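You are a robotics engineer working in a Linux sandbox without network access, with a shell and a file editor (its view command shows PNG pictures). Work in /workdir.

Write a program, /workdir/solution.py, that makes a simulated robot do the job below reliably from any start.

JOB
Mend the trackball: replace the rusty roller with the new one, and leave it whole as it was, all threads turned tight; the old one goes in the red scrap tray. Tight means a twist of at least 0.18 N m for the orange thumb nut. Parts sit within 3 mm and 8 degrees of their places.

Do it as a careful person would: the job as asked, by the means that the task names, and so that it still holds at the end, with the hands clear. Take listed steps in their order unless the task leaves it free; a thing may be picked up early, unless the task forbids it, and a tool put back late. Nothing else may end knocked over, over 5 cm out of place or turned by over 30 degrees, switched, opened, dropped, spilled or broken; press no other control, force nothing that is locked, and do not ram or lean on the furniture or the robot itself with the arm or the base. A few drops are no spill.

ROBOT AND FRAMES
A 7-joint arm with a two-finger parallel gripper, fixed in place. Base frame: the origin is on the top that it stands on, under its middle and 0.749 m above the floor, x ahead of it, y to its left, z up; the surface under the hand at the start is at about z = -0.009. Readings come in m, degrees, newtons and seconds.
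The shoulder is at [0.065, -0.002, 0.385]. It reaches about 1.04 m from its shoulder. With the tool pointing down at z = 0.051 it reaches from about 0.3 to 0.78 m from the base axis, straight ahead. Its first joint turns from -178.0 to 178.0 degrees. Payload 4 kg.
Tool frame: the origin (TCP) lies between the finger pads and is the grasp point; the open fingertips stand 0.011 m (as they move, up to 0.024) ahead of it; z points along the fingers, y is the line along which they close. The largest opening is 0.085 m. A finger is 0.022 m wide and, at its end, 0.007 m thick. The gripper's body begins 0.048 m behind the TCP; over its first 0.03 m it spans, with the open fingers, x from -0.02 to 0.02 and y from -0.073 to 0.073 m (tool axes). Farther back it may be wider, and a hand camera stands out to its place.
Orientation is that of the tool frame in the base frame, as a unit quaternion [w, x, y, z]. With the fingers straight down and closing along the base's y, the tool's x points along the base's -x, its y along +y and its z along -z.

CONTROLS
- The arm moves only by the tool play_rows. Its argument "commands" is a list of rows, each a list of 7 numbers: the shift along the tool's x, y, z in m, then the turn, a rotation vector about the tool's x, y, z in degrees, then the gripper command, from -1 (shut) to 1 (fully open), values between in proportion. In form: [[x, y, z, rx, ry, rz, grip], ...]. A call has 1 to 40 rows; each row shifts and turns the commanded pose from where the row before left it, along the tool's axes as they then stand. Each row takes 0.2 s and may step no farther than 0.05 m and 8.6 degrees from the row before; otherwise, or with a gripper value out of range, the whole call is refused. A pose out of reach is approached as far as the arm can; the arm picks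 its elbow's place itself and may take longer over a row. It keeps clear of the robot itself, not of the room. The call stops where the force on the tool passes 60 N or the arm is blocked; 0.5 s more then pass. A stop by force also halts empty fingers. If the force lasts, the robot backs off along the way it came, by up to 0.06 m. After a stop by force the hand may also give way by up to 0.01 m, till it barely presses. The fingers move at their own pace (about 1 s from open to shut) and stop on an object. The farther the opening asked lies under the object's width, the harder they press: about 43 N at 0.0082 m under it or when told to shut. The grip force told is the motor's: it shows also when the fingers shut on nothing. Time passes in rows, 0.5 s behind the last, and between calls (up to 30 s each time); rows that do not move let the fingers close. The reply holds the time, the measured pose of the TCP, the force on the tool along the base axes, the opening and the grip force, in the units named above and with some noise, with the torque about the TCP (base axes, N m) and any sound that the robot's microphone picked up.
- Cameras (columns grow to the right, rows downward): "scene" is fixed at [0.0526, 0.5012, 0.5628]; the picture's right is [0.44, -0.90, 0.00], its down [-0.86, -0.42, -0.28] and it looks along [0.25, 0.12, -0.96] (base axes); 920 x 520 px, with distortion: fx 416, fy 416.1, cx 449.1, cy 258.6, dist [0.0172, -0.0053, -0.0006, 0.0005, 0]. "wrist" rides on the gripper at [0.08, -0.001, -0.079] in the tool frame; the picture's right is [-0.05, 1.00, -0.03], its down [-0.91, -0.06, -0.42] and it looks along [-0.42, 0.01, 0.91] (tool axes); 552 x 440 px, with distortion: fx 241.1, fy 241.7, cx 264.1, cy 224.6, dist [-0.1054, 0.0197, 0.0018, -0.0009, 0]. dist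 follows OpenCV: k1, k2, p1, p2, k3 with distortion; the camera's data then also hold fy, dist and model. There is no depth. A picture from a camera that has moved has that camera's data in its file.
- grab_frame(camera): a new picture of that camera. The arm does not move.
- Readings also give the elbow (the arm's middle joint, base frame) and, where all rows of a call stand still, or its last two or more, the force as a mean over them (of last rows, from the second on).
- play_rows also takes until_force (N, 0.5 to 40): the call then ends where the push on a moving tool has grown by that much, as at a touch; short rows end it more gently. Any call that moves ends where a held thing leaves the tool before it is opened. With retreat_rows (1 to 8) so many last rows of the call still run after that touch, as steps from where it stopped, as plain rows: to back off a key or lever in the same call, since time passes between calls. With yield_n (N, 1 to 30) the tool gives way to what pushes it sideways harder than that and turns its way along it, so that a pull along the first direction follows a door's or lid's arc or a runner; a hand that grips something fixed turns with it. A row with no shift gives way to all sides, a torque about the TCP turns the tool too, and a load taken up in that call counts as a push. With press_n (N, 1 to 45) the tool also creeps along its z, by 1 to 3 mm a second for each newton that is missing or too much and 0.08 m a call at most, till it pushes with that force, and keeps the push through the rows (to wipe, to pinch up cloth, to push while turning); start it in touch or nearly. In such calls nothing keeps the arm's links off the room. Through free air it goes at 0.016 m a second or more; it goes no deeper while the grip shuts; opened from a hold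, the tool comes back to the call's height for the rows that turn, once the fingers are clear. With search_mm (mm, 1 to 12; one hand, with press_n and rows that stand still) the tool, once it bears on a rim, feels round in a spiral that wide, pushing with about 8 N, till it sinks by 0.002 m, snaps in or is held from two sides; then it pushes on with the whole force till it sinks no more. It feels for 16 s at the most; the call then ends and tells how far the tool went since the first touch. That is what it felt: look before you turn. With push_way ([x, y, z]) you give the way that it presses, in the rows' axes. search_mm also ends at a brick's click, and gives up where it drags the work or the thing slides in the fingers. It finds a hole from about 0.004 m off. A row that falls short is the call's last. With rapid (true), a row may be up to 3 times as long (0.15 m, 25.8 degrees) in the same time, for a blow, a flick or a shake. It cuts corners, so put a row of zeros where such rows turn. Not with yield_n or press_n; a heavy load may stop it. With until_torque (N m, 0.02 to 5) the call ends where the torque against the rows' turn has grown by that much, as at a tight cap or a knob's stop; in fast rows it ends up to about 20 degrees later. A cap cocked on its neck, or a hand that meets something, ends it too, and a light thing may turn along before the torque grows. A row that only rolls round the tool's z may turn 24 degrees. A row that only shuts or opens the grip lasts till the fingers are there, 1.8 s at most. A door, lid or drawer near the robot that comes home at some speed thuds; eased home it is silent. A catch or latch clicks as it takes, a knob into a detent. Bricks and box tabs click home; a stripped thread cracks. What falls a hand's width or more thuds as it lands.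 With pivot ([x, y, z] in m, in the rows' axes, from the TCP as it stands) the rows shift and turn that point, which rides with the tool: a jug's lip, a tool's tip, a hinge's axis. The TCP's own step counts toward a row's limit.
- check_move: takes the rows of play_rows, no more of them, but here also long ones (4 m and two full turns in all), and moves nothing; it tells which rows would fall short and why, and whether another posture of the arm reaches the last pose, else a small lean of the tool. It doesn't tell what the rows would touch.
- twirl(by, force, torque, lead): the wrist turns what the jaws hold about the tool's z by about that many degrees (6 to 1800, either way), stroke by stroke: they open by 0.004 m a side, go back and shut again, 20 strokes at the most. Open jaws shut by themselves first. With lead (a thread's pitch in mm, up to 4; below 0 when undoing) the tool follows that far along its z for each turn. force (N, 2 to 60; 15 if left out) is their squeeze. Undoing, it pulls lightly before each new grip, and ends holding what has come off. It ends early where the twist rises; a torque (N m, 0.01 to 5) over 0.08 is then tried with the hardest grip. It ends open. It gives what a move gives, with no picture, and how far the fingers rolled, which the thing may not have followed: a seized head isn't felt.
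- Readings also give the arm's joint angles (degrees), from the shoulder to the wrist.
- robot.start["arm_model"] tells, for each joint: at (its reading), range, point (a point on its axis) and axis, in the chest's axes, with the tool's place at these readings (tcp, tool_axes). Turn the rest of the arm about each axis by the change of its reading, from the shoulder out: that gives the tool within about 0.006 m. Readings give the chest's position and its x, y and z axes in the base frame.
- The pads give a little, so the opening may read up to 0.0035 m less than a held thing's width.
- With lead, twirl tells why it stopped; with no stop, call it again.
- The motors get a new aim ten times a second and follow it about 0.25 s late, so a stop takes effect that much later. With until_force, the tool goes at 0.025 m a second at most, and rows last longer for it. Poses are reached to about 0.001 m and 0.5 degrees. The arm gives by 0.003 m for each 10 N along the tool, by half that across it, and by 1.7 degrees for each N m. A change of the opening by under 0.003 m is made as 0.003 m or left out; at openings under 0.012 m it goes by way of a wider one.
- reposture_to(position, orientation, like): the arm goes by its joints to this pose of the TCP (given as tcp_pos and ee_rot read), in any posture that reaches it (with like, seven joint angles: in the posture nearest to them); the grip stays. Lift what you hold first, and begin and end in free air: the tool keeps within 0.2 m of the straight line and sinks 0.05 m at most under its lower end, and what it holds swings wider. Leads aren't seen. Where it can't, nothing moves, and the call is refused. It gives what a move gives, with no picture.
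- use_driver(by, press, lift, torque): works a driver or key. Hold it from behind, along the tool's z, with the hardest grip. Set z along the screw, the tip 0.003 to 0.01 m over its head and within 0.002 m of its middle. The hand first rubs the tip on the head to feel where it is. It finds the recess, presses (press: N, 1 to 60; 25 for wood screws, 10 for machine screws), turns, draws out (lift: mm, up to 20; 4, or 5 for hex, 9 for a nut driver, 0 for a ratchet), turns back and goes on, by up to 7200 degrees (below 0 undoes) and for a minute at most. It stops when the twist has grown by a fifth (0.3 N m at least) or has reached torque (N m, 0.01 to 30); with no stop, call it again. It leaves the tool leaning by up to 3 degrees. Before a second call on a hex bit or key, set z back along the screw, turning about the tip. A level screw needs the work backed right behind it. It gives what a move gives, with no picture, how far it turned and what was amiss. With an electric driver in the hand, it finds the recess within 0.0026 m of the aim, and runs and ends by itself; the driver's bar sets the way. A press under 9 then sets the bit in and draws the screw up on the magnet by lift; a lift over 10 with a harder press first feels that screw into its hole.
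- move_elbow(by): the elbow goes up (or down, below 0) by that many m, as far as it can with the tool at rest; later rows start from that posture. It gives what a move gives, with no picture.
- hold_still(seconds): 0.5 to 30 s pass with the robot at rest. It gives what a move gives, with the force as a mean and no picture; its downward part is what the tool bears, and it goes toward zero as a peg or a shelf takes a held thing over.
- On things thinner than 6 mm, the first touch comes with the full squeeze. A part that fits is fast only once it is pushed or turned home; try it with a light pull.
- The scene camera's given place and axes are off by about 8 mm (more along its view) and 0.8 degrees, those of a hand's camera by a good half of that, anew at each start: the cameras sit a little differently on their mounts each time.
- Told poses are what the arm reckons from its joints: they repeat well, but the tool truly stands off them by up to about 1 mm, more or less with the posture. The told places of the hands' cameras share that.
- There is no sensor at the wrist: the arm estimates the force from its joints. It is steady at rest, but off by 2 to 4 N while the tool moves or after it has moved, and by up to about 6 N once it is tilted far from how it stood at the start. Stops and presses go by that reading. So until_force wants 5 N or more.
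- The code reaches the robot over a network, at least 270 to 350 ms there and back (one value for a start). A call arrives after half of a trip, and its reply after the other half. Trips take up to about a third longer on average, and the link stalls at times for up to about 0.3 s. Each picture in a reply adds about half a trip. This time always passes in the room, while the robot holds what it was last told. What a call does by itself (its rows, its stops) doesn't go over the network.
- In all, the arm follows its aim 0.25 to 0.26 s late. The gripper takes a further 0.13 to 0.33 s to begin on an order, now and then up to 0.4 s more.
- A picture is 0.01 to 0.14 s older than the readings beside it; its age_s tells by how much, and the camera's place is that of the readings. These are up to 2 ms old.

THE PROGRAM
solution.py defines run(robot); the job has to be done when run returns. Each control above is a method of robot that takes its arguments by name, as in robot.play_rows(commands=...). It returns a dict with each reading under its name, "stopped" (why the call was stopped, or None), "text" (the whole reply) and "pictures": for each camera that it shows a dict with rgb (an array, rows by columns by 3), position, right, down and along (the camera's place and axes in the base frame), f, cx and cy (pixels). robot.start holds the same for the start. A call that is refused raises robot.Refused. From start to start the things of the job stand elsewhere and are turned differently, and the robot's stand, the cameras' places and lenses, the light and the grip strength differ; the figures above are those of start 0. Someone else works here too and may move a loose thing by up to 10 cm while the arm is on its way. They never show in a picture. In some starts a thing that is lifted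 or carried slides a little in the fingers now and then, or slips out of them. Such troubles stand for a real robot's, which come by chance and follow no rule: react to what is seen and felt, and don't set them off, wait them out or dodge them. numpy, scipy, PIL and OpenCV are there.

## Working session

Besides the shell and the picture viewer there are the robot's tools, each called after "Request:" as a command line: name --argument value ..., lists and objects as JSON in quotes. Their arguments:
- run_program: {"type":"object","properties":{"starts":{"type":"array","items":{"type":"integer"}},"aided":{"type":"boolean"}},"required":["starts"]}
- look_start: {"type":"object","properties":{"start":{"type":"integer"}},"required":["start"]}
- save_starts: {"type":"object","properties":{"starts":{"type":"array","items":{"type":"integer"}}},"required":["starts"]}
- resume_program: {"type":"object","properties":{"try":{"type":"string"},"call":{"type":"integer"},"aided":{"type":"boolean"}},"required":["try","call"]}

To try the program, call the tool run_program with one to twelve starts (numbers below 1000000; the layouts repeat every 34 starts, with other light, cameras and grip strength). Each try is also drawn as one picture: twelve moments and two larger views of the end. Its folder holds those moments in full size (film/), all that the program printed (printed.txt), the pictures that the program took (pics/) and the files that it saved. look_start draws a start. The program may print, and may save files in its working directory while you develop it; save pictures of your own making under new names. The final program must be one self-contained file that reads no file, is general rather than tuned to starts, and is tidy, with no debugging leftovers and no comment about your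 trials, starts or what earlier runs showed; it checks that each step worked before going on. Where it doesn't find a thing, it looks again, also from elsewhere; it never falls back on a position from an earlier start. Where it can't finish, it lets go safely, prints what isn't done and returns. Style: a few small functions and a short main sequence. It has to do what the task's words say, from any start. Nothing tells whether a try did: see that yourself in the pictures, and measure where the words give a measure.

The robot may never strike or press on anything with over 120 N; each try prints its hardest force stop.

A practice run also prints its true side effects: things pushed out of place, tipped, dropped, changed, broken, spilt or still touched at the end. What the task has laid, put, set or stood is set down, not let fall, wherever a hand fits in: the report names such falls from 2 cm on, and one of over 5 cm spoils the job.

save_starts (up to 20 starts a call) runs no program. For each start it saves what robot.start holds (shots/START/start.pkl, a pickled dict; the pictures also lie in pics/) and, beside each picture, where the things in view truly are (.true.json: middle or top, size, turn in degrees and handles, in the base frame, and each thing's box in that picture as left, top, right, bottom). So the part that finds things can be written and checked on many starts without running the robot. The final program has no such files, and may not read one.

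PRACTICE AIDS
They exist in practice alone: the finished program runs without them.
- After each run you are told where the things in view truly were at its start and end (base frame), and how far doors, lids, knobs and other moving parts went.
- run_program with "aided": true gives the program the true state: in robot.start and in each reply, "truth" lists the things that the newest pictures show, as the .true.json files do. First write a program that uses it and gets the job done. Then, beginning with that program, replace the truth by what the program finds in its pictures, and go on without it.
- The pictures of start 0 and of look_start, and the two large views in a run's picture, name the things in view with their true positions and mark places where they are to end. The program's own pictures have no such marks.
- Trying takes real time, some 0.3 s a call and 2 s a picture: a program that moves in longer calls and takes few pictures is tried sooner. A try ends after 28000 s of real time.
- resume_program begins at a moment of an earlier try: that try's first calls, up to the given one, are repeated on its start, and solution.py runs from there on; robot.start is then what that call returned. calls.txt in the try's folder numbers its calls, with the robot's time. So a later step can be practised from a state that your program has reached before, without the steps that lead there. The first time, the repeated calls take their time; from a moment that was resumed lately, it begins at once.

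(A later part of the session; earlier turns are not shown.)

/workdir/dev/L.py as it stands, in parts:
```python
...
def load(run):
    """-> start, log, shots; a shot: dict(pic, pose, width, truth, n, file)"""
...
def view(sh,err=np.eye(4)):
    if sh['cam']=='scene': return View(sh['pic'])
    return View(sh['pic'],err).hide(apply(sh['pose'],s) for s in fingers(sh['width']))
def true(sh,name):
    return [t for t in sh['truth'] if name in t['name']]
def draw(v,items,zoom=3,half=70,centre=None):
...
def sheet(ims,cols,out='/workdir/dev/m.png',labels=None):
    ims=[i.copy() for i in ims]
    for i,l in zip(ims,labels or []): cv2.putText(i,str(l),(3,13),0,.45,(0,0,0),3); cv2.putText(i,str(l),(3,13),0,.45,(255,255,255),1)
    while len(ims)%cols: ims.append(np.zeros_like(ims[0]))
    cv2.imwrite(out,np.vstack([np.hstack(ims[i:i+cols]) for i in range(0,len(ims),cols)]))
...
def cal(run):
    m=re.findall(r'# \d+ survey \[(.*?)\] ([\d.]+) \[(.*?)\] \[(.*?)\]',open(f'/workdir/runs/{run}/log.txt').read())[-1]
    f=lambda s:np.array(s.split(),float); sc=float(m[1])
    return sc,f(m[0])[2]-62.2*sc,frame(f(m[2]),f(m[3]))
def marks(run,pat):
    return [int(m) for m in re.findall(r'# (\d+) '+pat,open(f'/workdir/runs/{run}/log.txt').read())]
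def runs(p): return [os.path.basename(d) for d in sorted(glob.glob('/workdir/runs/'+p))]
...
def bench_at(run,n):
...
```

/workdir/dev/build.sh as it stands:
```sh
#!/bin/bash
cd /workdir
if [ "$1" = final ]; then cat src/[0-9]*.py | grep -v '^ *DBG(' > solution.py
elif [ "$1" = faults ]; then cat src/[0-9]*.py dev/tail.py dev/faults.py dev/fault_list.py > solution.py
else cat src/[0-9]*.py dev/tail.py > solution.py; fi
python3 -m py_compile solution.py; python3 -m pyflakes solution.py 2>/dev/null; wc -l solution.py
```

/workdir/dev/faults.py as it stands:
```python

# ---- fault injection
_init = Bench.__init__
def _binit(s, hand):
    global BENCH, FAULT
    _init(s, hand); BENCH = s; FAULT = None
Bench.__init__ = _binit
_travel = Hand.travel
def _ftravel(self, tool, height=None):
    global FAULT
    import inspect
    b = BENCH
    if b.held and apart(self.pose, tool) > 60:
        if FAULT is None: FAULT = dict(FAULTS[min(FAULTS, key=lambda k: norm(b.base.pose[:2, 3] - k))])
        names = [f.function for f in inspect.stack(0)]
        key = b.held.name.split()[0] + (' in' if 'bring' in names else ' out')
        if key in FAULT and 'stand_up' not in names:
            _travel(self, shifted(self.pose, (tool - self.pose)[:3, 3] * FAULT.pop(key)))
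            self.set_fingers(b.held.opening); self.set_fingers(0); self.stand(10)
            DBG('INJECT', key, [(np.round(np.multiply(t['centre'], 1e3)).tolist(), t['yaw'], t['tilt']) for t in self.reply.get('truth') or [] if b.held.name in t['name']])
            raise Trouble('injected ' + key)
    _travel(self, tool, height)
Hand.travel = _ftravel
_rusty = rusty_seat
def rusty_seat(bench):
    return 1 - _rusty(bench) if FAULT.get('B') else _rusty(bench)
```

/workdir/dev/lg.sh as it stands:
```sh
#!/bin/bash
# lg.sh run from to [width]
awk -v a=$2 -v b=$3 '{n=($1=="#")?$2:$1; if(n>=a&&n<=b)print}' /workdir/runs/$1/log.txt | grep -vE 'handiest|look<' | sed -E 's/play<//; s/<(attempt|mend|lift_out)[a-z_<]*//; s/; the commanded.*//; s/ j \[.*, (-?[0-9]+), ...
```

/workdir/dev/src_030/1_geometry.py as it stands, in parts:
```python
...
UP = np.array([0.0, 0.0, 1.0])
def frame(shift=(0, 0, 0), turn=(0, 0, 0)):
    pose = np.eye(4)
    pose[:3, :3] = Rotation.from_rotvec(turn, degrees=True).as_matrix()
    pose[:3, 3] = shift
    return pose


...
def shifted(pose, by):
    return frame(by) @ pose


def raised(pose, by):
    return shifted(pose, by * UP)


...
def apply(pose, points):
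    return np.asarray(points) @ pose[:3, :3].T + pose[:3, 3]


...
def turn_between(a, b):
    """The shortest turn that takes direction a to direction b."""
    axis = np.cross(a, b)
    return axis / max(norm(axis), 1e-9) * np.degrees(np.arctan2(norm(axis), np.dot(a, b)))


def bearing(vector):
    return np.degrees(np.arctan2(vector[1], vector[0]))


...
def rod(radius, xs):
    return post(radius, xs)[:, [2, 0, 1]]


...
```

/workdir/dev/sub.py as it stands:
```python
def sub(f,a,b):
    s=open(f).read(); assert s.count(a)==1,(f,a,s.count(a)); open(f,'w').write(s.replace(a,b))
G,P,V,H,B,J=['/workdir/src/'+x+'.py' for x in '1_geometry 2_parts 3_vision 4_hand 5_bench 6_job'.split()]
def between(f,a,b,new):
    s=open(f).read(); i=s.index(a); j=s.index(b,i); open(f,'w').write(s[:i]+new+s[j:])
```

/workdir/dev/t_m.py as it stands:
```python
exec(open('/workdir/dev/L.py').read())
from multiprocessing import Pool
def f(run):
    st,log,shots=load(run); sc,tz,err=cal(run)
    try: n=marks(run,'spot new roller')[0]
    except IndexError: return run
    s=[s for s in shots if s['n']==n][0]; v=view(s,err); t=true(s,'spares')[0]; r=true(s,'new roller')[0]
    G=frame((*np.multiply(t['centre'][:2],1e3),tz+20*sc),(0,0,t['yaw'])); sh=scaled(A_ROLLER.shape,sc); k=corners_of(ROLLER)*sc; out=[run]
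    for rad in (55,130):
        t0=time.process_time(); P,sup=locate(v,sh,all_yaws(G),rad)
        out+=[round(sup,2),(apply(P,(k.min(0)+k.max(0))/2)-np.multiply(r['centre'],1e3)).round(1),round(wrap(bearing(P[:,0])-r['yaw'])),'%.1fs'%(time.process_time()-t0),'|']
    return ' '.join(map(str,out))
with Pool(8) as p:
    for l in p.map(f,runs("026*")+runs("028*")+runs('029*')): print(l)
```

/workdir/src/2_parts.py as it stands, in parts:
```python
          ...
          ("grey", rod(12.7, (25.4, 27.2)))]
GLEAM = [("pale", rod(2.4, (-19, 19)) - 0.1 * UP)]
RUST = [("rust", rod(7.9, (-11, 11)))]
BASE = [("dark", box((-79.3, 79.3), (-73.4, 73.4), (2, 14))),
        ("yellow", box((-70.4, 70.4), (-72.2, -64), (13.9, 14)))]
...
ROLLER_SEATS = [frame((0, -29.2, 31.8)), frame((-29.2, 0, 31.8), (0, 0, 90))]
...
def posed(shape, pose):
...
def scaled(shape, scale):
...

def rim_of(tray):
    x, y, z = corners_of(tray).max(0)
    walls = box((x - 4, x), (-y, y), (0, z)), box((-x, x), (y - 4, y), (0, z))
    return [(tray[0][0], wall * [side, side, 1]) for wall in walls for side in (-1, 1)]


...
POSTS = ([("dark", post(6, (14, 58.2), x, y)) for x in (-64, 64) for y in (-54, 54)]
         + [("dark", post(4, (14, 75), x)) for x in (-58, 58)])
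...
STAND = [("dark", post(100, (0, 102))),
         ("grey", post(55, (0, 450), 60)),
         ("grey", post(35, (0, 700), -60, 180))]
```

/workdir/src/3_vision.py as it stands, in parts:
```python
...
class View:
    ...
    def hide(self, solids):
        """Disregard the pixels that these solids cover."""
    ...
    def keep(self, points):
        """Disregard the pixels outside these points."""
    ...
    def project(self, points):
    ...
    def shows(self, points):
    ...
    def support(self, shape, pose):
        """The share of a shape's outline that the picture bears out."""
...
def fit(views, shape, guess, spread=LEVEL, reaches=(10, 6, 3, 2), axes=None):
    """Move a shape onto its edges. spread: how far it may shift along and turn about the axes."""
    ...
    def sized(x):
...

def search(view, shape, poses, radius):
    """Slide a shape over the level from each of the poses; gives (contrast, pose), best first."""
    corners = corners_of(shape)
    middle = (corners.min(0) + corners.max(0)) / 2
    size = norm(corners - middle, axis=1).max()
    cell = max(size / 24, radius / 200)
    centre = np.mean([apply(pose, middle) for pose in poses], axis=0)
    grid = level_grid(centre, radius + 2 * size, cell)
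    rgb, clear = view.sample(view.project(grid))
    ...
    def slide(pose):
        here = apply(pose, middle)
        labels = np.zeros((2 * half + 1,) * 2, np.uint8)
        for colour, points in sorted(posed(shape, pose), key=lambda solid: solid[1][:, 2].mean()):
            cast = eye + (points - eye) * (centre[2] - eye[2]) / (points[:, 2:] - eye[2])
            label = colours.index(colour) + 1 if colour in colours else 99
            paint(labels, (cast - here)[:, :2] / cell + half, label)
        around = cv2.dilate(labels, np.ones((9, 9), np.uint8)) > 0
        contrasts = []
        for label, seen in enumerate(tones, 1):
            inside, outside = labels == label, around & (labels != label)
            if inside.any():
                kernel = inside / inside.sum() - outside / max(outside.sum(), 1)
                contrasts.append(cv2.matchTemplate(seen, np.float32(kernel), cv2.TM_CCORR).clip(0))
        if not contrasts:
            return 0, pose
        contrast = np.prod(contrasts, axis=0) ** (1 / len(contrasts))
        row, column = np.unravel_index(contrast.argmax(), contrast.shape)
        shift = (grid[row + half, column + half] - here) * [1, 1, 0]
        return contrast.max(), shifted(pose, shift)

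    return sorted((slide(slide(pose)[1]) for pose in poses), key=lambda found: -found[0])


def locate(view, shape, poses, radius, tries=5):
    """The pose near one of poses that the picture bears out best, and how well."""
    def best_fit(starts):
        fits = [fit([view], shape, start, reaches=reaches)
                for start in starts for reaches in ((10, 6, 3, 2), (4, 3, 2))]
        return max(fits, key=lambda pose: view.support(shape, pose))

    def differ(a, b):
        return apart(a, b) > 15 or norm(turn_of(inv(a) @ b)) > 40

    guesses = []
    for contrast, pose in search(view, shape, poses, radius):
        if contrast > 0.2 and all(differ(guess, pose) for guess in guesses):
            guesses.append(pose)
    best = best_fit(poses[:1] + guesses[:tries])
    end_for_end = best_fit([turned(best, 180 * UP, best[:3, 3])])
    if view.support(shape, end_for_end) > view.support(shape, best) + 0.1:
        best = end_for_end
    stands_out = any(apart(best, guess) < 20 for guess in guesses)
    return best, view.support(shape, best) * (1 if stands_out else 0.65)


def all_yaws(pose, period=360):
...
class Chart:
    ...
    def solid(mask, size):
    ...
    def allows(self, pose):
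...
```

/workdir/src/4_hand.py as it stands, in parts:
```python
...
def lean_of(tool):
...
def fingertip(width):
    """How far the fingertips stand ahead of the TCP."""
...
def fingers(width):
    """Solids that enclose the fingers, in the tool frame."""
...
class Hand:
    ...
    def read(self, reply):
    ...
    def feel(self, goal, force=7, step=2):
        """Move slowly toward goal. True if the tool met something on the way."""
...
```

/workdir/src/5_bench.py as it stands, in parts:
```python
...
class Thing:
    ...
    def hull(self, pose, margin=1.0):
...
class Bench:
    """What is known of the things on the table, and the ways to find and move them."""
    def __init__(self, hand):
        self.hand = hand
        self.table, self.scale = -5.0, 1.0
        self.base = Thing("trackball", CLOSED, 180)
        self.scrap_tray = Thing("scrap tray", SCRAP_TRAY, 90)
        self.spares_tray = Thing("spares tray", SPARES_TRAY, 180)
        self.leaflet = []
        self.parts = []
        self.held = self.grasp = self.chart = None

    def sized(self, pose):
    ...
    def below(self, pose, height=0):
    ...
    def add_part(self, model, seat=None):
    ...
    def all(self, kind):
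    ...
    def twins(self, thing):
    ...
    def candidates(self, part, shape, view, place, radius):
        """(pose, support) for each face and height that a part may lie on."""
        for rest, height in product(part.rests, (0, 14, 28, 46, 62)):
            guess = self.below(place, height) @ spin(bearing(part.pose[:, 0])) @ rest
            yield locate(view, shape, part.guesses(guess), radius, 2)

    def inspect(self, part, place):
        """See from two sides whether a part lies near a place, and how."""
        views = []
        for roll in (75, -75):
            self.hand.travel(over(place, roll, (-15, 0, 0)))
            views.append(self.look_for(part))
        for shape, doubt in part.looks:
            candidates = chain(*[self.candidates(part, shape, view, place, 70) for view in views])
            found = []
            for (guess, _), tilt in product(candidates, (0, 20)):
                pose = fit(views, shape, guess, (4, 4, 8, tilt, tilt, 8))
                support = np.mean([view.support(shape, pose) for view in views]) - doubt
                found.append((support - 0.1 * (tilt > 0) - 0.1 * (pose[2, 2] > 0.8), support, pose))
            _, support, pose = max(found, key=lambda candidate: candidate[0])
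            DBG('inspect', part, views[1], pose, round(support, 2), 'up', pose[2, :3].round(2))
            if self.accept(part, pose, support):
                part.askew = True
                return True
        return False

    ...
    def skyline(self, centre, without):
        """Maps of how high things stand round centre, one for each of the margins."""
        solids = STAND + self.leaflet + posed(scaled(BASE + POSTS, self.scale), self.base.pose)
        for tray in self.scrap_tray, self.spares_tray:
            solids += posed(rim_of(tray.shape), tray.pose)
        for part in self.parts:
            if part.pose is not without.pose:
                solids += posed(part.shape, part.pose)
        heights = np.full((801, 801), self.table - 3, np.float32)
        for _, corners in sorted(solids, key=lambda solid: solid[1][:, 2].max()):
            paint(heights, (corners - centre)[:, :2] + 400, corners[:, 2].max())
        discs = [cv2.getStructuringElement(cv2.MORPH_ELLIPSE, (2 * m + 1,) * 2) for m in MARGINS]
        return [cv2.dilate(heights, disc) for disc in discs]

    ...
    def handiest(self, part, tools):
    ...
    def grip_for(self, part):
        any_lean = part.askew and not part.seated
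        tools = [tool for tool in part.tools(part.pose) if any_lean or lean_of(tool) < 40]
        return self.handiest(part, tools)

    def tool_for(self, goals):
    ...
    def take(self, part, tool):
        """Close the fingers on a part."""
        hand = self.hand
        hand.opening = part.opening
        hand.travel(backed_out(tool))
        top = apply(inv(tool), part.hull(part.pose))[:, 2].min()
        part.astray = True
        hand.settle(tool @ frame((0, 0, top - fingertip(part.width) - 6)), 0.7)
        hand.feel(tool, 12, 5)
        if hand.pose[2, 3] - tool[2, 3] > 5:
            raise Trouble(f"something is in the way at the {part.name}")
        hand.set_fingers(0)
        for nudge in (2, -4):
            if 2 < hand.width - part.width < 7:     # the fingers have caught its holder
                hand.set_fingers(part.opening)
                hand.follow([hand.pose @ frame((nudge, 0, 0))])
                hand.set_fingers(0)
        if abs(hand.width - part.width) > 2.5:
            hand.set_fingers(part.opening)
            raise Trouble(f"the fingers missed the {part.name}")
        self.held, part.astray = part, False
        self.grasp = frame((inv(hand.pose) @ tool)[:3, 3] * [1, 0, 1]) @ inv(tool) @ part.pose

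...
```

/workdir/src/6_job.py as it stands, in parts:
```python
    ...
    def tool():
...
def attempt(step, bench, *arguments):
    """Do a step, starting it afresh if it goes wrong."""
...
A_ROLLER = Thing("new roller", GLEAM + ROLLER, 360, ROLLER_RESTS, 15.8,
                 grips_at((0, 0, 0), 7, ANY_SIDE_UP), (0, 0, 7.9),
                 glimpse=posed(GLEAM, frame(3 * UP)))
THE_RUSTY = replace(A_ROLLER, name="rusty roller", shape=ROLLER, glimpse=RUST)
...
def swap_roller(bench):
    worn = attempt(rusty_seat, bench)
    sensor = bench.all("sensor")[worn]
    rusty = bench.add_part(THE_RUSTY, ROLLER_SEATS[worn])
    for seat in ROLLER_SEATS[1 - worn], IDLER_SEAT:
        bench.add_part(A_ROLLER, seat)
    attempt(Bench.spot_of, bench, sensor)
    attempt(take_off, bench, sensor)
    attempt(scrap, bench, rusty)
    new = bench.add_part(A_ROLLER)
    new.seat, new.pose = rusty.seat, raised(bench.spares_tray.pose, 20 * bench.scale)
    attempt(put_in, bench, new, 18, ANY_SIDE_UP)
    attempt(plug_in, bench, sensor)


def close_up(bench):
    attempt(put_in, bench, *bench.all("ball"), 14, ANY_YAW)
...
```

```bash
cd /workdir && for r in 2041 2052 2054; do n=$(grep -m1 'INJECT new' runs/036_start$r/log.txt | awk '{print $2}'); echo == $r $n; dev/lg.sh 036_start$r $n $((n+19)) 135 | grep -v 'travel<wide\|travel<insp\|set_fingers<free\|set_fingers<reach' | head -14; done; python3 - <<'EOF'
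exec(open('/workdir/dev/L.py').read())
DBG=lambda *a:None
ims=[]
run='036_start2041'; n=marks(run,'hunt new')[0]; b,shots,err=bench_at(run,n); s=[s for s in shots if s['n']==n][0]
v=view(s,err); v.keep(b.chart.workplace).hide([c for _,c in b.leaflet]); im=np.uint8(v.rgb[:,:,::-1].clip(0,255)); im[v.clear==0]//=2; ims.append(im[:,56:496])
for r in (2052,2054):
    run=f'036_start{r}'; n=marks(run,'inspect new')[0]; st,log,shots=load(run); sc,tz,err=cal(run); s=[s for s in shots if s['n']==n][0]; v=view(s,err)
    ims.append(draw(v,[],2,110,v.project(np.multiply(true(s,'new roller')[0]['centre'],1e3))))
sheet(ims,3)
EOF
```

```text
== 2041 211
211 t613 _ftravel<find<bring 10  [259.3,160.1,143.9] F [-0.56,-1.16,-2.61] T -0.02 w0.0 j 22,43
  # 211 INJECT new in [([163.0,353.0,4.0],46.0,93)] 
  # 211 TROUBLE injected new in 
  # 211 STEP put_in new roller 
  # 215 hunt new roller 0.3 at [318.6,254.1,66.1] y-52 err [155.6,-98.9,62.1] dy-98 tilt93
  # 215 hunt new roller 0.31 at [343.5,402.5,18.1] y123 err [180.5,49.5,14.1] dy77 tilt93
  # 217 hunt new roller 0.08 at [378.4,25.7,18.1] y-122 err [215.4,-327.3,14.1] dy-168 tilt93
  # 217 hunt new roller 0.38 at [313.0,390.2,50.1] y-137 err [150.0,37.2,46.1] dy177 tilt93
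  # 221 inspect new roller 0.33 up [0.12 0.   0.99] at [267.9,462.1,6.5] y-134 err [104.9,109.1,2.5] dy-180 tilt93
  # 221 inspect new roller 0.07 up [0.12 0.   0.99] at [366.1,337.2,16.5] y-143 err [203.1,-15.8,12.5] dy171 tilt93
  # 223 hunt new roller 0.29 at [319.8,249.0,32.1] y-56 err [156.8,-104.0,28.1] dy-102 tilt93
  # 223 hunt new roller 0.3 at [344.2,367.7,66.1] y38 err [181.2,14.7,62.1] dy-8 tilt93
  # 225 hunt new roller 0.28 at [398.7,191.7,66.1] y-133 err [235.7,-161.3,62.1] dy-179 tilt93
  # 225 hunt new roller 0.32 at [308.8,407.7,32.1] y-142 err [145.8,54.7,28.1] dy172 tilt93
== 2052 216
216 t666 _ftravel<find<bring 10  [247.1,159.5,141.7] F [0.5,-0.96,0.31] T -0.22 w0.0 j 24,31
  # 216 INJECT new in [([247.0,174.0,10.0],-73.0,93)] 
  # 216 TROUBLE injected new in 
  # 216 STEP put_in new roller 
  # 220 hunt new roller 0.7 at [252.0,176.2,29.3] y-69 err [5.0,2.2,19.3] dy4 tilt93
  # 224 inspect new roller 0.72 up [-0.18  0.58  0.8 ] at [246.9,173.6,12.7] y-74 err [-0.1,-0.4,2.7] dy-1 tilt93
  # 228 spot_for 43 
  # 228 stand_up 105.0 0.0 [0.1 0.  1. ] 
229 t720 travel<_ftravel<take 40  [240.8,205.5,330.0] F [0.0,0.9,0.2] T -0.27 w56.8 j 66,149
230 t724 travel<_ftravel<take 10  [249.3,170.8,140.8] F [0.7,-0.5,1.3] T -0.11 w56.8 j 27,158
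231 t728 settle<take<stand_up 4 {'until_force': 15} [253.9,167.7,52.5] F [0.3,-0.5,0.5] T -0.11 w56.8 j 12,152
232 t730 feel<take<stand_up 4 {'until_force': 12} [249.7,170.4,35.3] F [0.4,-0.5,0.8] T -0.29 w56.8 j 9,151
233 t733 set_fingers<take<stand_up 1  [248.8,169.4,37.1] F [1.26,-1.49,7.85] T -0.26 w2.5 j 9,152
234 t735 set_fingers<take<stand_up 1  [248.7,169.4,37.0] F [0.79,-0.96,1.05] T -0.27 w57.6 j 9,151
== 2054 208
208 t586 _ftravel<find<bring 10  [243.6,-128.0,143.1] F [1.14,0.08,1.23] T 0.06 w0.0 j 25,18
  # 208 INJECT new in [([247.0,-93.0,6.0],166.0,161)] 
  # 208 TROUBLE injected new in 
  # 208 STEP put_in new roller 
  # 212 hunt new roller 0.75 at [242.8,-90.9,2.4] y165 err [-4.2,2.1,-3.6] dy-1 tilt161
  # 216 inspect new roller 0.71 up [0.12 0.   0.99] at [247.4,-92.6,9.9] y165 err [0.4,0.4,3.9] dy-1 tilt161
217 t619 travel<_ftravel<take 17  [253.9,-94.3,141.9] F [1.15,0.35,0.38] T 0.32 w28.9 j 27,-21
218 t624 settle<take 4 {'until_force': 15} [258.2,-95.7,49.7] F [-0.7,1.0,-0.4] T 0.3 w28.9 j 6,-30
219 t626 feel<take 5 {'until_force': 12} [256.1,-94.8,32.0] F [1.9,2.2,2.1] T 0.26 w28.9 j 2,-30 STOP 5: force
  # 219 TROUBLE something is in the way at the new roller 
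  # 219 STEP put_in new roller 
220 t628 rise<free_hand 5  [255.1,-95.7,143.0] F [0.1,1.7,0.1] T 0.3 w28.9 j 27,-21
  # 223 hunt new roller 0.75 at [258.2,-94.8,30.4] y164 err [11.2,-1.8,24.4] dy-2 tilt161
  # 227 inspect new roller 0.75 up [0.12 0.   0.99] at [247.1,-92.3,10.1] y165 err [0.1,0.7,4.1] dy-1 tilt161
```

View /workdir/dev/m.png

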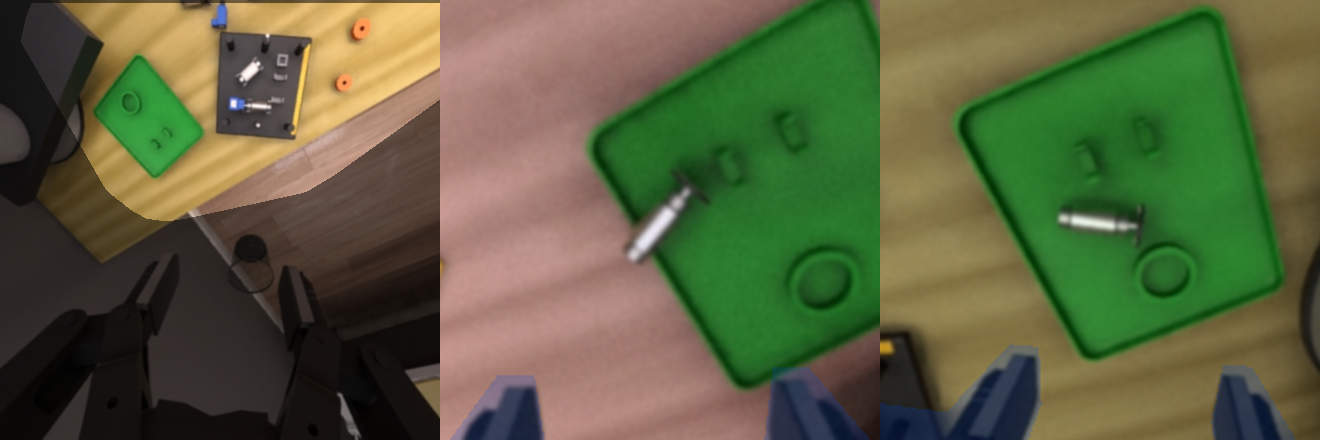

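```bash
cd /workdir && grep -h '60 N\|passed' runs/036_start2054/log.txt | cut -c1-300 | head -3; n=$(grep -m1 'stops so far: 1' runs/036_start2054/log.txt | awk '{print $1}'); dev/lg.sh 036_start2054 $((n-3)) $((n+2)) 200; python3 - <<'EOF'
exec(open('/workdir/dev/L.py').read())
DBG=lambda *a:None
ims=[]
run='036_start2041'; ns=sorted(set(marks(run,'hunt new')))[:5]; b,shots,err=bench_at(run,ns[0]); r=b.add_part(A_ROLLER); r.pose=frame((259,160,120))
for n in ns[1:]:
    s=[s for s in shots if s['n']==n][0]
    v=view(s,err); v.keep(b.chart.workplace).hide([c for _,c in b.leaflet]); im=np.uint8(v.rgb[:,:,::-1].clip(0,255)).copy(); im[v.clear==0]//=2
    f=search(v,r.shape,all_yaws(b.below(r.pose)@r.rests[0]),400)
    for c,P in f: cv2.circle(im,tuple(int(x) for x in v.project(P[:3,3])),4,(255,0,255),1)
    g=search(v,r.shape,all_yaws(b.below(frame((163,353,0)))@r.rests[0]),20)
    print(n,round(f[0][0],2),round(f[-1][0],2),round(g[0][0],2),round(locate(v,r.shape,all_yaws(b.below(frame((163,353,0)))@r.rests[0]),20)[1],2))
    ims.append(im[:300])
sheet(ims,2)
EOF
```

```text
264 t789 play<feel<take<lift_out<bring 5 {'until_force': 12} [255.0, -94.2, 32.5] F [0.1, 0.7, 1.5] T 0.24 w28.9 j [-21, 52, 4, 139, -69, 2, 77] stops so far: 1, the hardest at 60 N stopped in row 5: the force on the tool passed its limit at 60 N (the readings are from af
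265 t791 play<rise<free_hand<attempt 5  [255.6, -93.3, 142.5] F [0.2, 0.6, 0.0] T 0.11 w28.9 j [7, 34, 42, 139, -38, 31, 52] stops so far: 1, the hardest at 60 N
266 t793 play<set_fingers<reach_for<lift_out 1  [255.7, -93.5, 142.4] F [0.12, 0.65, 0.02] T 0.11 w59.9 j [8, 34, 42, 139, -38, 32, 52] stops so far: 1, the hardest at 60 N
  # 261 inspect new roller 0.75 up [0.12 0.   0.99] at [246.6,-91.8,9.4] y165 err [0.6,1.2,3.4] dy-0 tilt161
262 t783 travel<_ftravel<take 17  [253.4,-93.7,142.3] F [0.5,1.5,1.8] T 0.29 w28.9 j 31,53
263 t787 settle<take 4 {'until_force': 15} [257.8,-94.8,49.1] F [-1.2,1.2,0.4] T 0.29 w28.9 j 10,74
264 t789 feel<take 5 {'until_force': 12} [255.0,-94.2,32.5] F [0.1,0.7,1.5] T 0.24 w28.9 j 2,77 stops so far: 1,the hardest at 60 N STOP 5: the force on the tool passed its limit at 60 N (the readings
  # 264 TROUBLE something is in the way at the new roller 
  # 264 STEP put_in new roller 
265 t791 rise<free_hand 5  [255.6,-93.3,142.5] F [0.2,0.6,0.0] T 0.11 w28.9 j 31,52 stops so far: 1,the hardest at 60 N
266 t793 set_fingers<reach_for 1  [255.7,-93.5,142.4] F [0.12,0.65,0.02] T 0.11 w59.9 j 32,52 stops so far: 1,the hardest at 60 N
217 0.48 0.33 0.36 0.64
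223 0.52 0.34 0.43 0.7
225 0.5 0.34 0.47 0.84
227 0.44 0.36 0.27 0.71
```

View /workdir/dev/m.png

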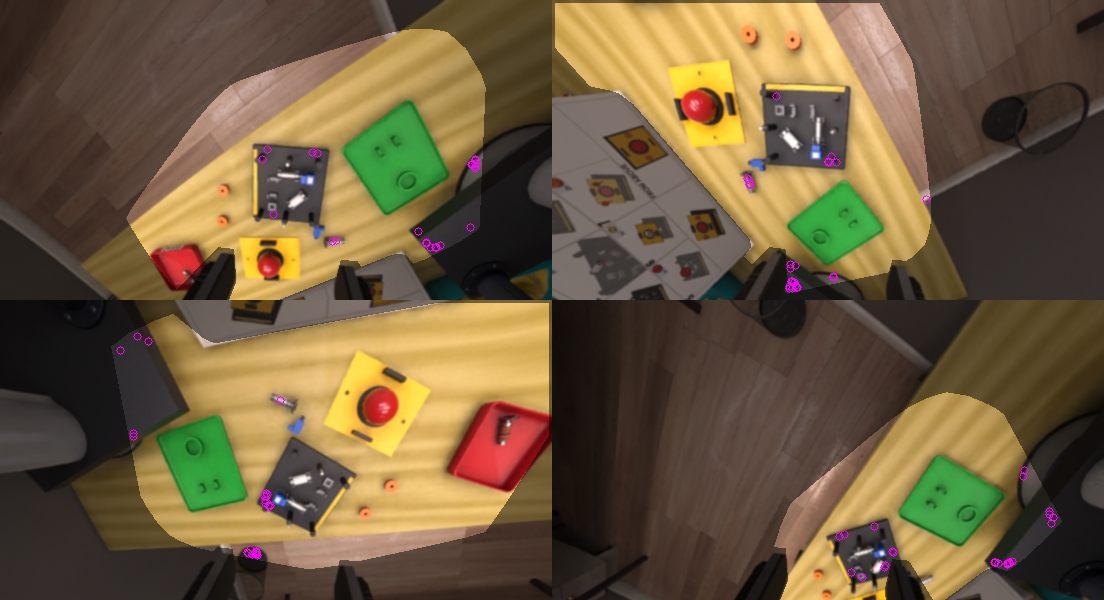

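```bash
cd /workdir && cp -r src dev/src_036 && python3 - <<'EOF'
exec(open('dev/sub.py').read())
sub(V,'''def search(view, shape, poses, radius):''','''def peaks(values, spacing, count=3):
    """The highest places of a map, as (value, row, column)."""
    for _ in range(count):
        _, value, _, (column, row) = cv2.minMaxLoc(values)
        yield value, row, column
        cv2.circle(values, (column, row), spacing, 0, cv2.FILLED)


def search(view, shape, poses, radius):''')
sub(V,'''            return 0, pose
        contrast = np.prod(contrasts, axis=0) ** (1 / len(contrasts))
        row, column = np.unravel_index(contrast.argmax(), contrast.shape)
        shift = (grid[row + half, column + half] - here) * [1, 1, 0]
        return contrast.max(), shifted(pose, shift)

    return sorted((slide(slide(pose)[1]) for pose in poses), key=lambda found: -found[0])
''','''            return [(0, pose)]
        contrast = np.prod(contrasts, axis=0) ** (1 / len(contrasts))
        return [(value, shifted(pose, (grid[row + half, column + half] - here) * [1, 1, 0]))
                for value, row, column in peaks(contrast, half // 2)]

    roughly = [slide(pose)[0][1] for pose in poses]     # the shape looks different from there
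    return sorted(chain(*map(slide, roughly)), key=lambda found: -found[0])
''')
sub(V,'''    guesses = []
    for contrast, pose in search(view, shape, poses, radius):
        if contrast > 0.2 and all(differ(guess, pose) for guess in guesses):
            guesses.append(pose)
''','''    found = []
    for contrast, pose in search(view, shape, poses, radius):
        if contrast > 0.2 and all(differ(other, pose) for _, other in found):
            found.append((contrast + view.support(shape, pose), pose))
    guesses = [pose for _, pose in sorted(found, key=lambda guess: -guess[0])]
''')
sub(V,'''key=lambda solid: solid[1][:, 2].mean()):
            cast''','''key=lambda solid: round(solid[1][:, 2].max())):
            cast''')
sub(V,'''        for colour, points in sorted(posed(shape, pose), key=lambda solid: round(solid[1][:, 2].max())):
''','''        for colour, points in upward(posed(shape, pose)):
''')
sub(B,'''sorted(solids, key=lambda solid: solid[1][:, 2].max())''','upward(solids)')
sub(P,'''def rim_of(tray):''','''def upward(shape):
    return sorted(shape, key=lambda solid: round(solid[1][:, 2].max(), 3))


def rim_of(tray):''')
sub(P,'rod(2.4, (-19, 19)) - 0.1 * UP','rod(2.4, (-19, 19)) + 3 * UP')
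sub(J,''', (0, 0, 7.9),
                 glimpse=posed(GLEAM, frame(3 * UP)))''',''', (0, 0, 7.9), glimpse=GLEAM)''')
sub(B,'part.guesses(guess), radius, 2)','part.guesses(guess), radius, max(5 // len(part.rests), 2))')
sub(B,'''                pose = fit(views, shape, guess, (4, 4, 8, tilt, tilt, 8))
''','''                roll = 0 if part.kind == "roller" else tilt
                axes = frame(guess[:3, 3], bearing(guess[:, 0]) * UP)
                pose = fit(views, shape, guess, (4, 4, 8, roll, tilt, 8), axes=axes)
''')
EOF
python3 dev/t_m.py; cat dev/t_j.py
```

```text
026_start1021 0.76 [-0.8 -1.1  0.2] 0 0.7s | 0.76 [-0.8 -1.1  0.2] 0 0.8s |
026_start1025
026_start1026 0.91 [1.5 1.  0. ] 0 0.7s | 0.91 [1.5 1.  0. ] 0 0.7s |
026_start1028 0.76 [ 0.9 -0.2  0.1] 0 0.7s | 0.76 [ 0.9 -0.2  0.1] 0 0.8s |
026_start1030 0.82 [ 0.5 -1.   0.1] 0 0.3s | 0.82 [ 0.5 -1.   0.1] 0 0.5s |
026_start1031 0.82 [-0.6  0.5  0.7] 1 0.6s | 0.82 [-0.6  0.5  0.7] 1 0.6s |
026_start1034 0.77 [ 0.4 -1.   0.4] 0 0.4s | 0.77 [ 0.4 -1.   0.4] 0 0.6s |
026_start1035 0.81 [ 0.7 -0.6  0.6] 0 0.6s | 0.81 [ 0.7 -0.6  0.6] 0 0.8s |
028_start1025 0.86 [ 0.   0.2 -0.2] 0 0.6s | 0.86 [ 0.   0.2 -0.2] 0 0.6s |
028_start1035 0.78 [ 0.8 -0.9  0.6] 0 0.7s | 0.78 [ 0.8 -0.9  0.6] 0 0.7s |
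028_start1036 0.8 [0.7 0.4 0.3] 1 0.6s | 0.8 [0.7 0.4 0.3] 1 0.6s |
028_start1037 0.79 [ 1.2 -0.8 -0.5] 1 0.5s | 0.79 [ 1.2 -0.8 -0.5] 1 0.4s |
028_start1038 0.76 [-0.9  0.   0. ] 0 0.4s | 0.76 [-0.9  0.   0. ] 0 0.5s |
028_start1039 0.77 [0.3 0.2 0.7] 1 0.7s | 0.77 [0.3 0.2 0.7] 1 0.8s |
028_start1040 0.76 [-0.1 -1.  -0.1] 0 0.6s | 0.76 [-0.1 -1.  -0.1] 0 0.7s |
028_start1042 0.83 [-0.   0.3  0.2] 0 0.6s | 0.83 [-0.   0.3  0.2] 0 0.7s |
029_start1043 0.76 [-0.   0.9  0.3] 1 0.7s | 0.76 [-0.   0.9  0.3] 1 0.8s |
029_start1044 0.82 [ 0.2 -0.1  0.1] 0 0.6s | 0.82 [ 0.2 -0.1  0.1] 0 0.6s |
029_start1045 0.72 [-0.4 -0.7  0.5] -1 0.7s | 0.72 [-0.4 -0.7  0.5] -1 0.7s |
029_start1046 0.81 [ 0.5 -0.9 -0.1] 1 0.5s | 0.81 [ 0.5 -0.9 -0.1] 1 0.5s |
029_start1047 0.79 [-2.   0.7 -0.4] 1 0.7s | 0.31 [ -87.7 -135.5   -0.4] -153 0.7s |
029_start1048 0.83 [ 0.3 -1.1  0.2] 0 0.6s | 0.83 [ 0.3 -1.1  0.2] 0 0.5s |
029_start1051 0.79 [-0.3 -0.1 -0.7] 1 0.7s | 0.79 [-0.3 -0.1 -0.7] 1 0.6s |
029_start1052 0.84 [-0.5 -0.6  0.3] 0 0.6s | 0.84 [-0.5 -0.6  0.3] 0 0.6s |
exec(open('/workdir/dev/L.py').read())
D=[o for o in pickle.load(open('/workdir/dev/roll.pkl','rb')) if o['tag']=='inspect']
seen={}
for o in D: seen.setdefault((o['run'],o['kind'],tuple((o['shots'][0]['pose'][:2,3]/40).round())),o)
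for o in list(seen.values())[int(sys.argv[1])::2]:
    res=[]
    def DBG(tag,*a):
        if tag=='inspect': res.append('%.2f e%.0f z%.0f y%d'%(a[3],norm((apply(a[2],[3.85,0,0])-o['p'])[:2]),(apply(a[2],[3.85,0,0])-o['p'])[2],wrap(bearing(a[2][:,0])-o['yaw'])))
    b,shots,err=bench_at(o['run'],o['n'])
    if o['run'].endswith('start10'): b.parts[-1].pose=b.base.pose@b.sized(ROLLER_SEATS[0])
    part=b.add_part(A_ROLLER if o['kind']=='new' else THE_RUSTY); place=frame((o['shots'][0]['pose'][:3,3]+o['shots'][1]['pose'][:3,3])/2); part.pose=place
    it=iter(o['shots']); b.hand.look=lambda:view(next(it),err); b.accept=lambda *a:False
    t=time.time(); b.inspect(part,place)
    print(o['run'],o['n'],o['kind'],'d%.0f'%norm(place[:2,3]-o['p'][:2]),'h%.0f'%(o['p'][2]-o['tz']),' | '.join(res),'%.0fs'%(time.time()-t),flush=True)
```

```bash
cd /workdir && sed -i 's/def peaks(values, spacing, count=3)/def peaks(values, spacing, count=8)/' src/3_vision.py && python3 dev/t_m.py | grep '1047\|1046'; cat > dev/t_s.py <<'EOF'
exec(open('/workdir/dev/L.py').read())
from multiprocessing import Pool
DBG=lambda *a:None
def f(a):
    run,kind,n=a
    try: b,shots,err=bench_at(run,n)
    except Exception as e: return ''
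    if run.endswith('start10'): b.parts[-1].pose=b.base.pose@b.sized(ROLLER_SEATS[0])
    s=[s for s in shots if s['n']==n][0]; T=true(s,kind+' roller')
    if not T: return ''
    if kind=='new': b.add_part(THE_RUSTY).pose=frame(np.multiply((true(s,'rusty')or[{'centre':(0,0,0)}])[0]['centre'],1e3),(0,0,(true(s,'rusty')or[{'yaw':0}])[0]['yaw']))
    p=np.multiply(T[0]['centre'],1e3); r=b.add_part(A_ROLLER if kind=='new' else THE_RUSTY); r.pose=s['pose']@frame((40,0,0))
    v=view(s,err).hide([t.hull(t.pose,1.2) for t in b.twins(r)]); v.keep(b.chart.workplace).hide([c for _,c in b.leaflet])
    if not v.shows(p[None])[0]: return ''
    t=time.process_time()
    found=[(b.chart.allows(P)*sup-d,P) for sh,d in r.looks for P,sup in b.candidates(r,sh,v,r.pose,400)]
    sup,P=max(found,key=lambda c:c[0]); e=norm(P[:2,3]-p[:2])
    return '%s%s:%d %s h%d %.2f e%d %ds|'%('MISS '*int(e>45),run.replace('_start','/'),n,kind[0],p[2]-b.table,sup,e,time.process_time()-t)
J=[(run,k,n) for run in runs('02[2-9]*')+runs('036*') for k in ('new','rusty') for n in sorted(set(marks(run,'hunt '+k)))[:3]]
with Pool(8) as p: print(*p.map(f,J,1))
EOF
python3 dev/t_s.py; python3 dev/t_j.py 0 > /tmp/a0 & python3 dev/t_j.py 1 > /tmp/a1; wait; cat /tmp/a0 /tmp/a1
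```

```text
029_start1046 0.81 [ 0.5 -0.9 -0.1] 1 0.4s | 0.81 [ 0.5 -0.9 -0.1] 1 0.5s |
029_start1047 0.79 [-2.   0.7 -0.4] 1 0.7s | 0.79 [-2.   0.7 -0.4] 1 0.7s |
MISS 022/11:231 r h26 0.89 e276 8s| 022/11:235 r h26 0.53 e13 8s| MISS 022/11:241 r h26 0.85 e266 8s| 022/8:226 n h24 0.75 e8 7s| 022/8:230 n h24 0.75 e5 8s| 022/8:236 n h24 0.75 e9 7s| MISS 022/8:187 r h10 0.90 e341 7s| 023/1:203 n h14 0.75 e5 7s|  MISS 023/11:199 r h26 0.85 e282 8s| MISS 023/11:210 r h26 0.86 e271 8s| MISS 023/11:222 r h26 0.85 e281 8s| 023/13:204 n h14 0.71 e4 9s| 023/13:215 n h14 0.67 e3 8s| 023/13:227 n h13 0.73 e5 8s| MISS 023/13:167 r h31 0.92 e331 8s| MISS 023/14:167 r h14 0.93 e568 7s| MISS 023/14:179 r h14 0.91 e560 7s| MISS 023/14:198 r h14 0.96 e588 7s| 023/8:188 n h9 0.77 e5 7s| 023/8:199 n h9 0.97 e2 7s| 023/8:210 n h9 0.94 e5 7s| MISS 024/11:203 r h26 1.00 e279 8s| MISS 024/11:214 r h26 0.81 e270 8s| MISS 024/11:225 r h26 0.91 e270 8s| MISS 024/13:166 r h31 0.85 e344 8s| MISS 024/14:166 r h14 1.00 e589 7s| MISS 025/1:205 n h22 0.52 e174 7s|  025/1:211 n h22 0.50 e5 7s| 025/11:209 n h17 0.37 e7 8s| 025/11:211 n h17 0.42 e0 8s| MISS 025/11:215 n h17 0.32 e263 9s| 025/13:187 n h19 0.82 e9 8s| 025/13:260 n h10 0.79 e3 7s| 025/13:307 n h11 0.75 e3 8s| 025/14:203 n h10 0.74 e3 7s| 025/14:207 n h10 0.73 e3 8s| 025/14:209 n h10 0.72 e3 7s| MISS 025/14:166 r h31 0.87 e276 7s| MISS 025/8:187 n h37 0.39 e525 7s| MISS 025/8:189 n h37 0.43 e238 7s| MISS 025/8:192 n h37 0.37 e525 7s| 028/1038:189 n h19 0.87 e0 7s| 029/1047:190 n h19 0.98 e0 7s| 036/2040:193 n h21 0.85 e8 6s|  036/2041:217 n h9 0.66 e3 6s| 036/2041:223 n h9 0.68 e15 7s| MISS 036/2048:195 n h-730 0.34 e726 7s|   036/2052:220 n h18 0.70 e20 6s| MISS 036/2052:172 r h10 0.85 e486 7s|  MISS 036/2052:182 r h10 0.87 e513 7s| 036/2054:212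 n h13 0.75 e1 6s| 036/2054:223 n h13 0.75 e7 6s| 036/2054:234 n h13 0.76 e8 6s| MISS 036/2054:174 r h14 0.96 e636 6s| 036/2061:238 n h17 0.75 e32 6s|
022_start11 258 rusty d18 h26 0.37 e69 z-11 y89 | 0.52 e1 z3 y0 16s
022_start8 191 rusty d9 h11 0.40 e74 z-0 y87 | 0.62 e2 z-0 y0 16s
022_start8 260 new d41 h25 0.28 e18 z-11 y-142 | 0.70 e2 z1 y0 15s
022_start8 304 new d56 h25 0.52 e1 z0 y0 | 0.75 e2 z3 y0 14s
023_start11 203 rusty d5 h26 0.39 e76 z-16 y97 | 0.61 e8 z6 y178 16s
023_start13 208 new d2 h15 0.73 e1 z-1 y0 | 0.75 e1 z-1 y0 11s
023_start8 192 new d11 h10 0.78 e1 z1 y0 | 0.73 e1 z1 y0 14s
024_start11 207 rusty d5 h26 0.38 e75 z-15 y94 | 0.57 e8 z6 y-174 16s
024_start14 170 rusty d4 h14 0.81 e1 z-0 y0 | 0.28 e66 z-9 y-82 14s
025_start13 191 new d3 h19 0.66 e3 z3 y-3 | 0.71 e7 z2 y179 11s
025_start13 311 new d7 h11 0.76 e1 z-1 y0 | 0.72 e1 z-0 y0 14s
025_start14 231 new d4 h10 0.72 e1 z0 y-1 | 0.56 e1 z2 y-1 12s
022_start11 345 rusty d10 h26 0.40 e61 z39 y81 | 0.50 e8 z3 y-179 16s
022_start8 250 new d27 h25 0.36 e5 z2 y0 | 0.75 e1 z1 y0 15s
022_start8 276 new d67 h25 0.38 e8 z-10 y-1 | 0.65 e4 z-3 y-1 14s
023_start10 174 rusty d43 h32 0.42 e55 z-18 y-4 | 0.20 e100 z51 y-178 10s
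023_start13 171 rusty d2 h32 0.32 e69 z-21 y-90 | 0.60 e1 z-1 y0 16s
023_start14 171 rusty d11 h15 0.77 e1 z-2 y0 | 0.30 e25 z-8 y-3 14s
023_start8 203 new d10 h10 0.79 e1 z1 y1 | 0.73 e1 z1 y0 15s
024_start13 170 rusty d2 h32 0.37 e82 z-31 y90 | 0.65 e6 z-0 y-178 17s
025_start11 215 new d2 h17 0.47 e1 z-2 y0 | -0.03 e9 z57 y128 13s
025_start13 264 new d4 h10 0.79 e2 z0 y0 | 0.74 e2 z1 y0 15s
025_start14 170 rusty d7 h31 0.37 e57 z-18 y1 | 0.62 e2 z1 y-2 15s
```

```bash
cd /workdir && python3 - <<'EOF'
exec(open('dev/sub.py').read())
if 'snags' not in open(B).read():
    sub(J,'''    attempt(Bench.spot_of, bench, sensor)
    attempt(take_off, bench, sensor)
    attempt(scrap, bench, rusty)
    new = bench.add_part(A_ROLLER)
    new.seat, new.pose = rusty.seat, raised(bench.spares_tray.pose, 20 * bench.scale)
''','''    new = bench.add_part(A_ROLLER)
    new.seat, new.pose = rusty.seat, raised(bench.spares_tray.pose, 20 * bench.scale)
    attempt(Bench.reach_for, bench, new)    # once seen, it can't be mistaken for the old one
    attempt(Bench.spot_of, bench, sensor)
    attempt(take_off, bench, sensor)
    attempt(scrap, bench, rusty)
''')
    sub(B,'''        self.leaflet = []
        self.parts = []
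''','''        self.leaflet = []
        self.snags = []     # what the fingers have met on their way to a part
        self.parts = []
''')
    sub(B,'''        solids = STAND + self.leaflet + posed(scaled(BASE + POSTS, self.scale), self.base.pose)
''','''        solids = STAND + self.leaflet + self.snags
        solids += posed(scaled(BASE + POSTS, self.scale), self.base.pose)
''')
    sub(B,'''        any_lean = part.askew and not part.seated
        tools = [tool for tool in part.tools(part.pose) if any_lean or lean_of(tool) < 40]
        return self.handiest(part, tools)
''','''        tools = part.tools(part.pose)
        if part.seated or not part.askew:
            tools = [tool for tool in tools if lean_of(tool) < 40]
        elif self.snags and part.kind == "roller":
            tools += [shifted(tool, by * part.pose[:3, 0]) for tool in tools for by in (-12, 9)]
        return self.handiest(part, tools)
''')
    sub(B,'''        hand.feel(tool, 12, 5)
        if hand.pose[2, 3] - tool[2, 3] > 5:
''','''        hand.feel(tool, 12, 3)
        if hand.pose[2, 3] - tool[2, 3] > 5:
            self.snags += [("dark", apply(hand.pose, pad[:4])) for pad in fingers(part.opening)[:2]]
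''')
    sub(B,'''        self.held, part.astray = part, False
''','''        self.held, self.snags, part.astray = part, [], False
''')
EOF
cat > dev/t_u.py <<'EOF'
exec(open('/workdir/dev/L.py').read())
DBG=lambda *a:a[0]=='handiest' and print(*a)
run='036_start2054'; b,shots,err=bench_at(run,216); st,log,_=load(run)
r=b.add_part(A_ROLLER); r.pose=frame((250.5,-94,6),(0,0,165))@frame(turn=(0,-7,0)); r.askew=True
for k in range(4):
    t=time.time(); T=b.grip_for(r); print(apply(inv(r.pose)@T,(0,0,fingertip(16)-7)),turn_between(-UP,(inv(r.pose)@T)[:3,2]),round(time.time()-t,1))
    b.snags+=[("dark", apply(T@frame((0,0,-9)), pad[:4])) for pad in fingers(r.opening)[:2]]
EOF
python3 dev/t_u.py
```

```text
handiest new roller 11 lean 11 roll 11
[-0.01  0.    0.11] [ 0. -4.  0.] 0.1
handiest new roller 226 lean 7 roll 11
[-12.     0.     0.11] [ 0. -0.  0.] 0.1
handiest new roller 228 lean 11 roll 12
[ 8.99 -0.    0.11] [ 0. -4.  0.] 0.1
handiest new roller 249 lean 7 roll 11
[-12.     0.     0.11] [ 0. -0.  0.] 0.1
```

```bash
cd /workdir && cat > dev/fault_list.py <<'EOF'
FAULTS = {
 (104, 421): {'new in': .1, 'sensor in': .05},   # 9
 (313, 378): {'new in': .03, 'sensor in': .0},   # 33
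 (331, 329): {'new in': .08, 'sensor in': .1, 'thumb in': .1},   # 1
 (193, 539): {'new in': .1, 'sensor in': .15, 'rusty out': .5},  # 12
 (467, 26): {'new in': .05, 'sensor in': .0, 'rusty out': .4},  # 14
 (81, -465): {'new in': .05, 'sensor in': .0, 'rusty out': .6},  # 2
 (548, 241): {'new in': .3, 'sensor in': .1, 'rusty out': .5},  # 4
 (255, 552): {'new in': .1, 'sensor in': .0, 'thumb in': .3},  # 7
}
EOF
dev/build.sh faults
```

```text
1586 solution.py
```

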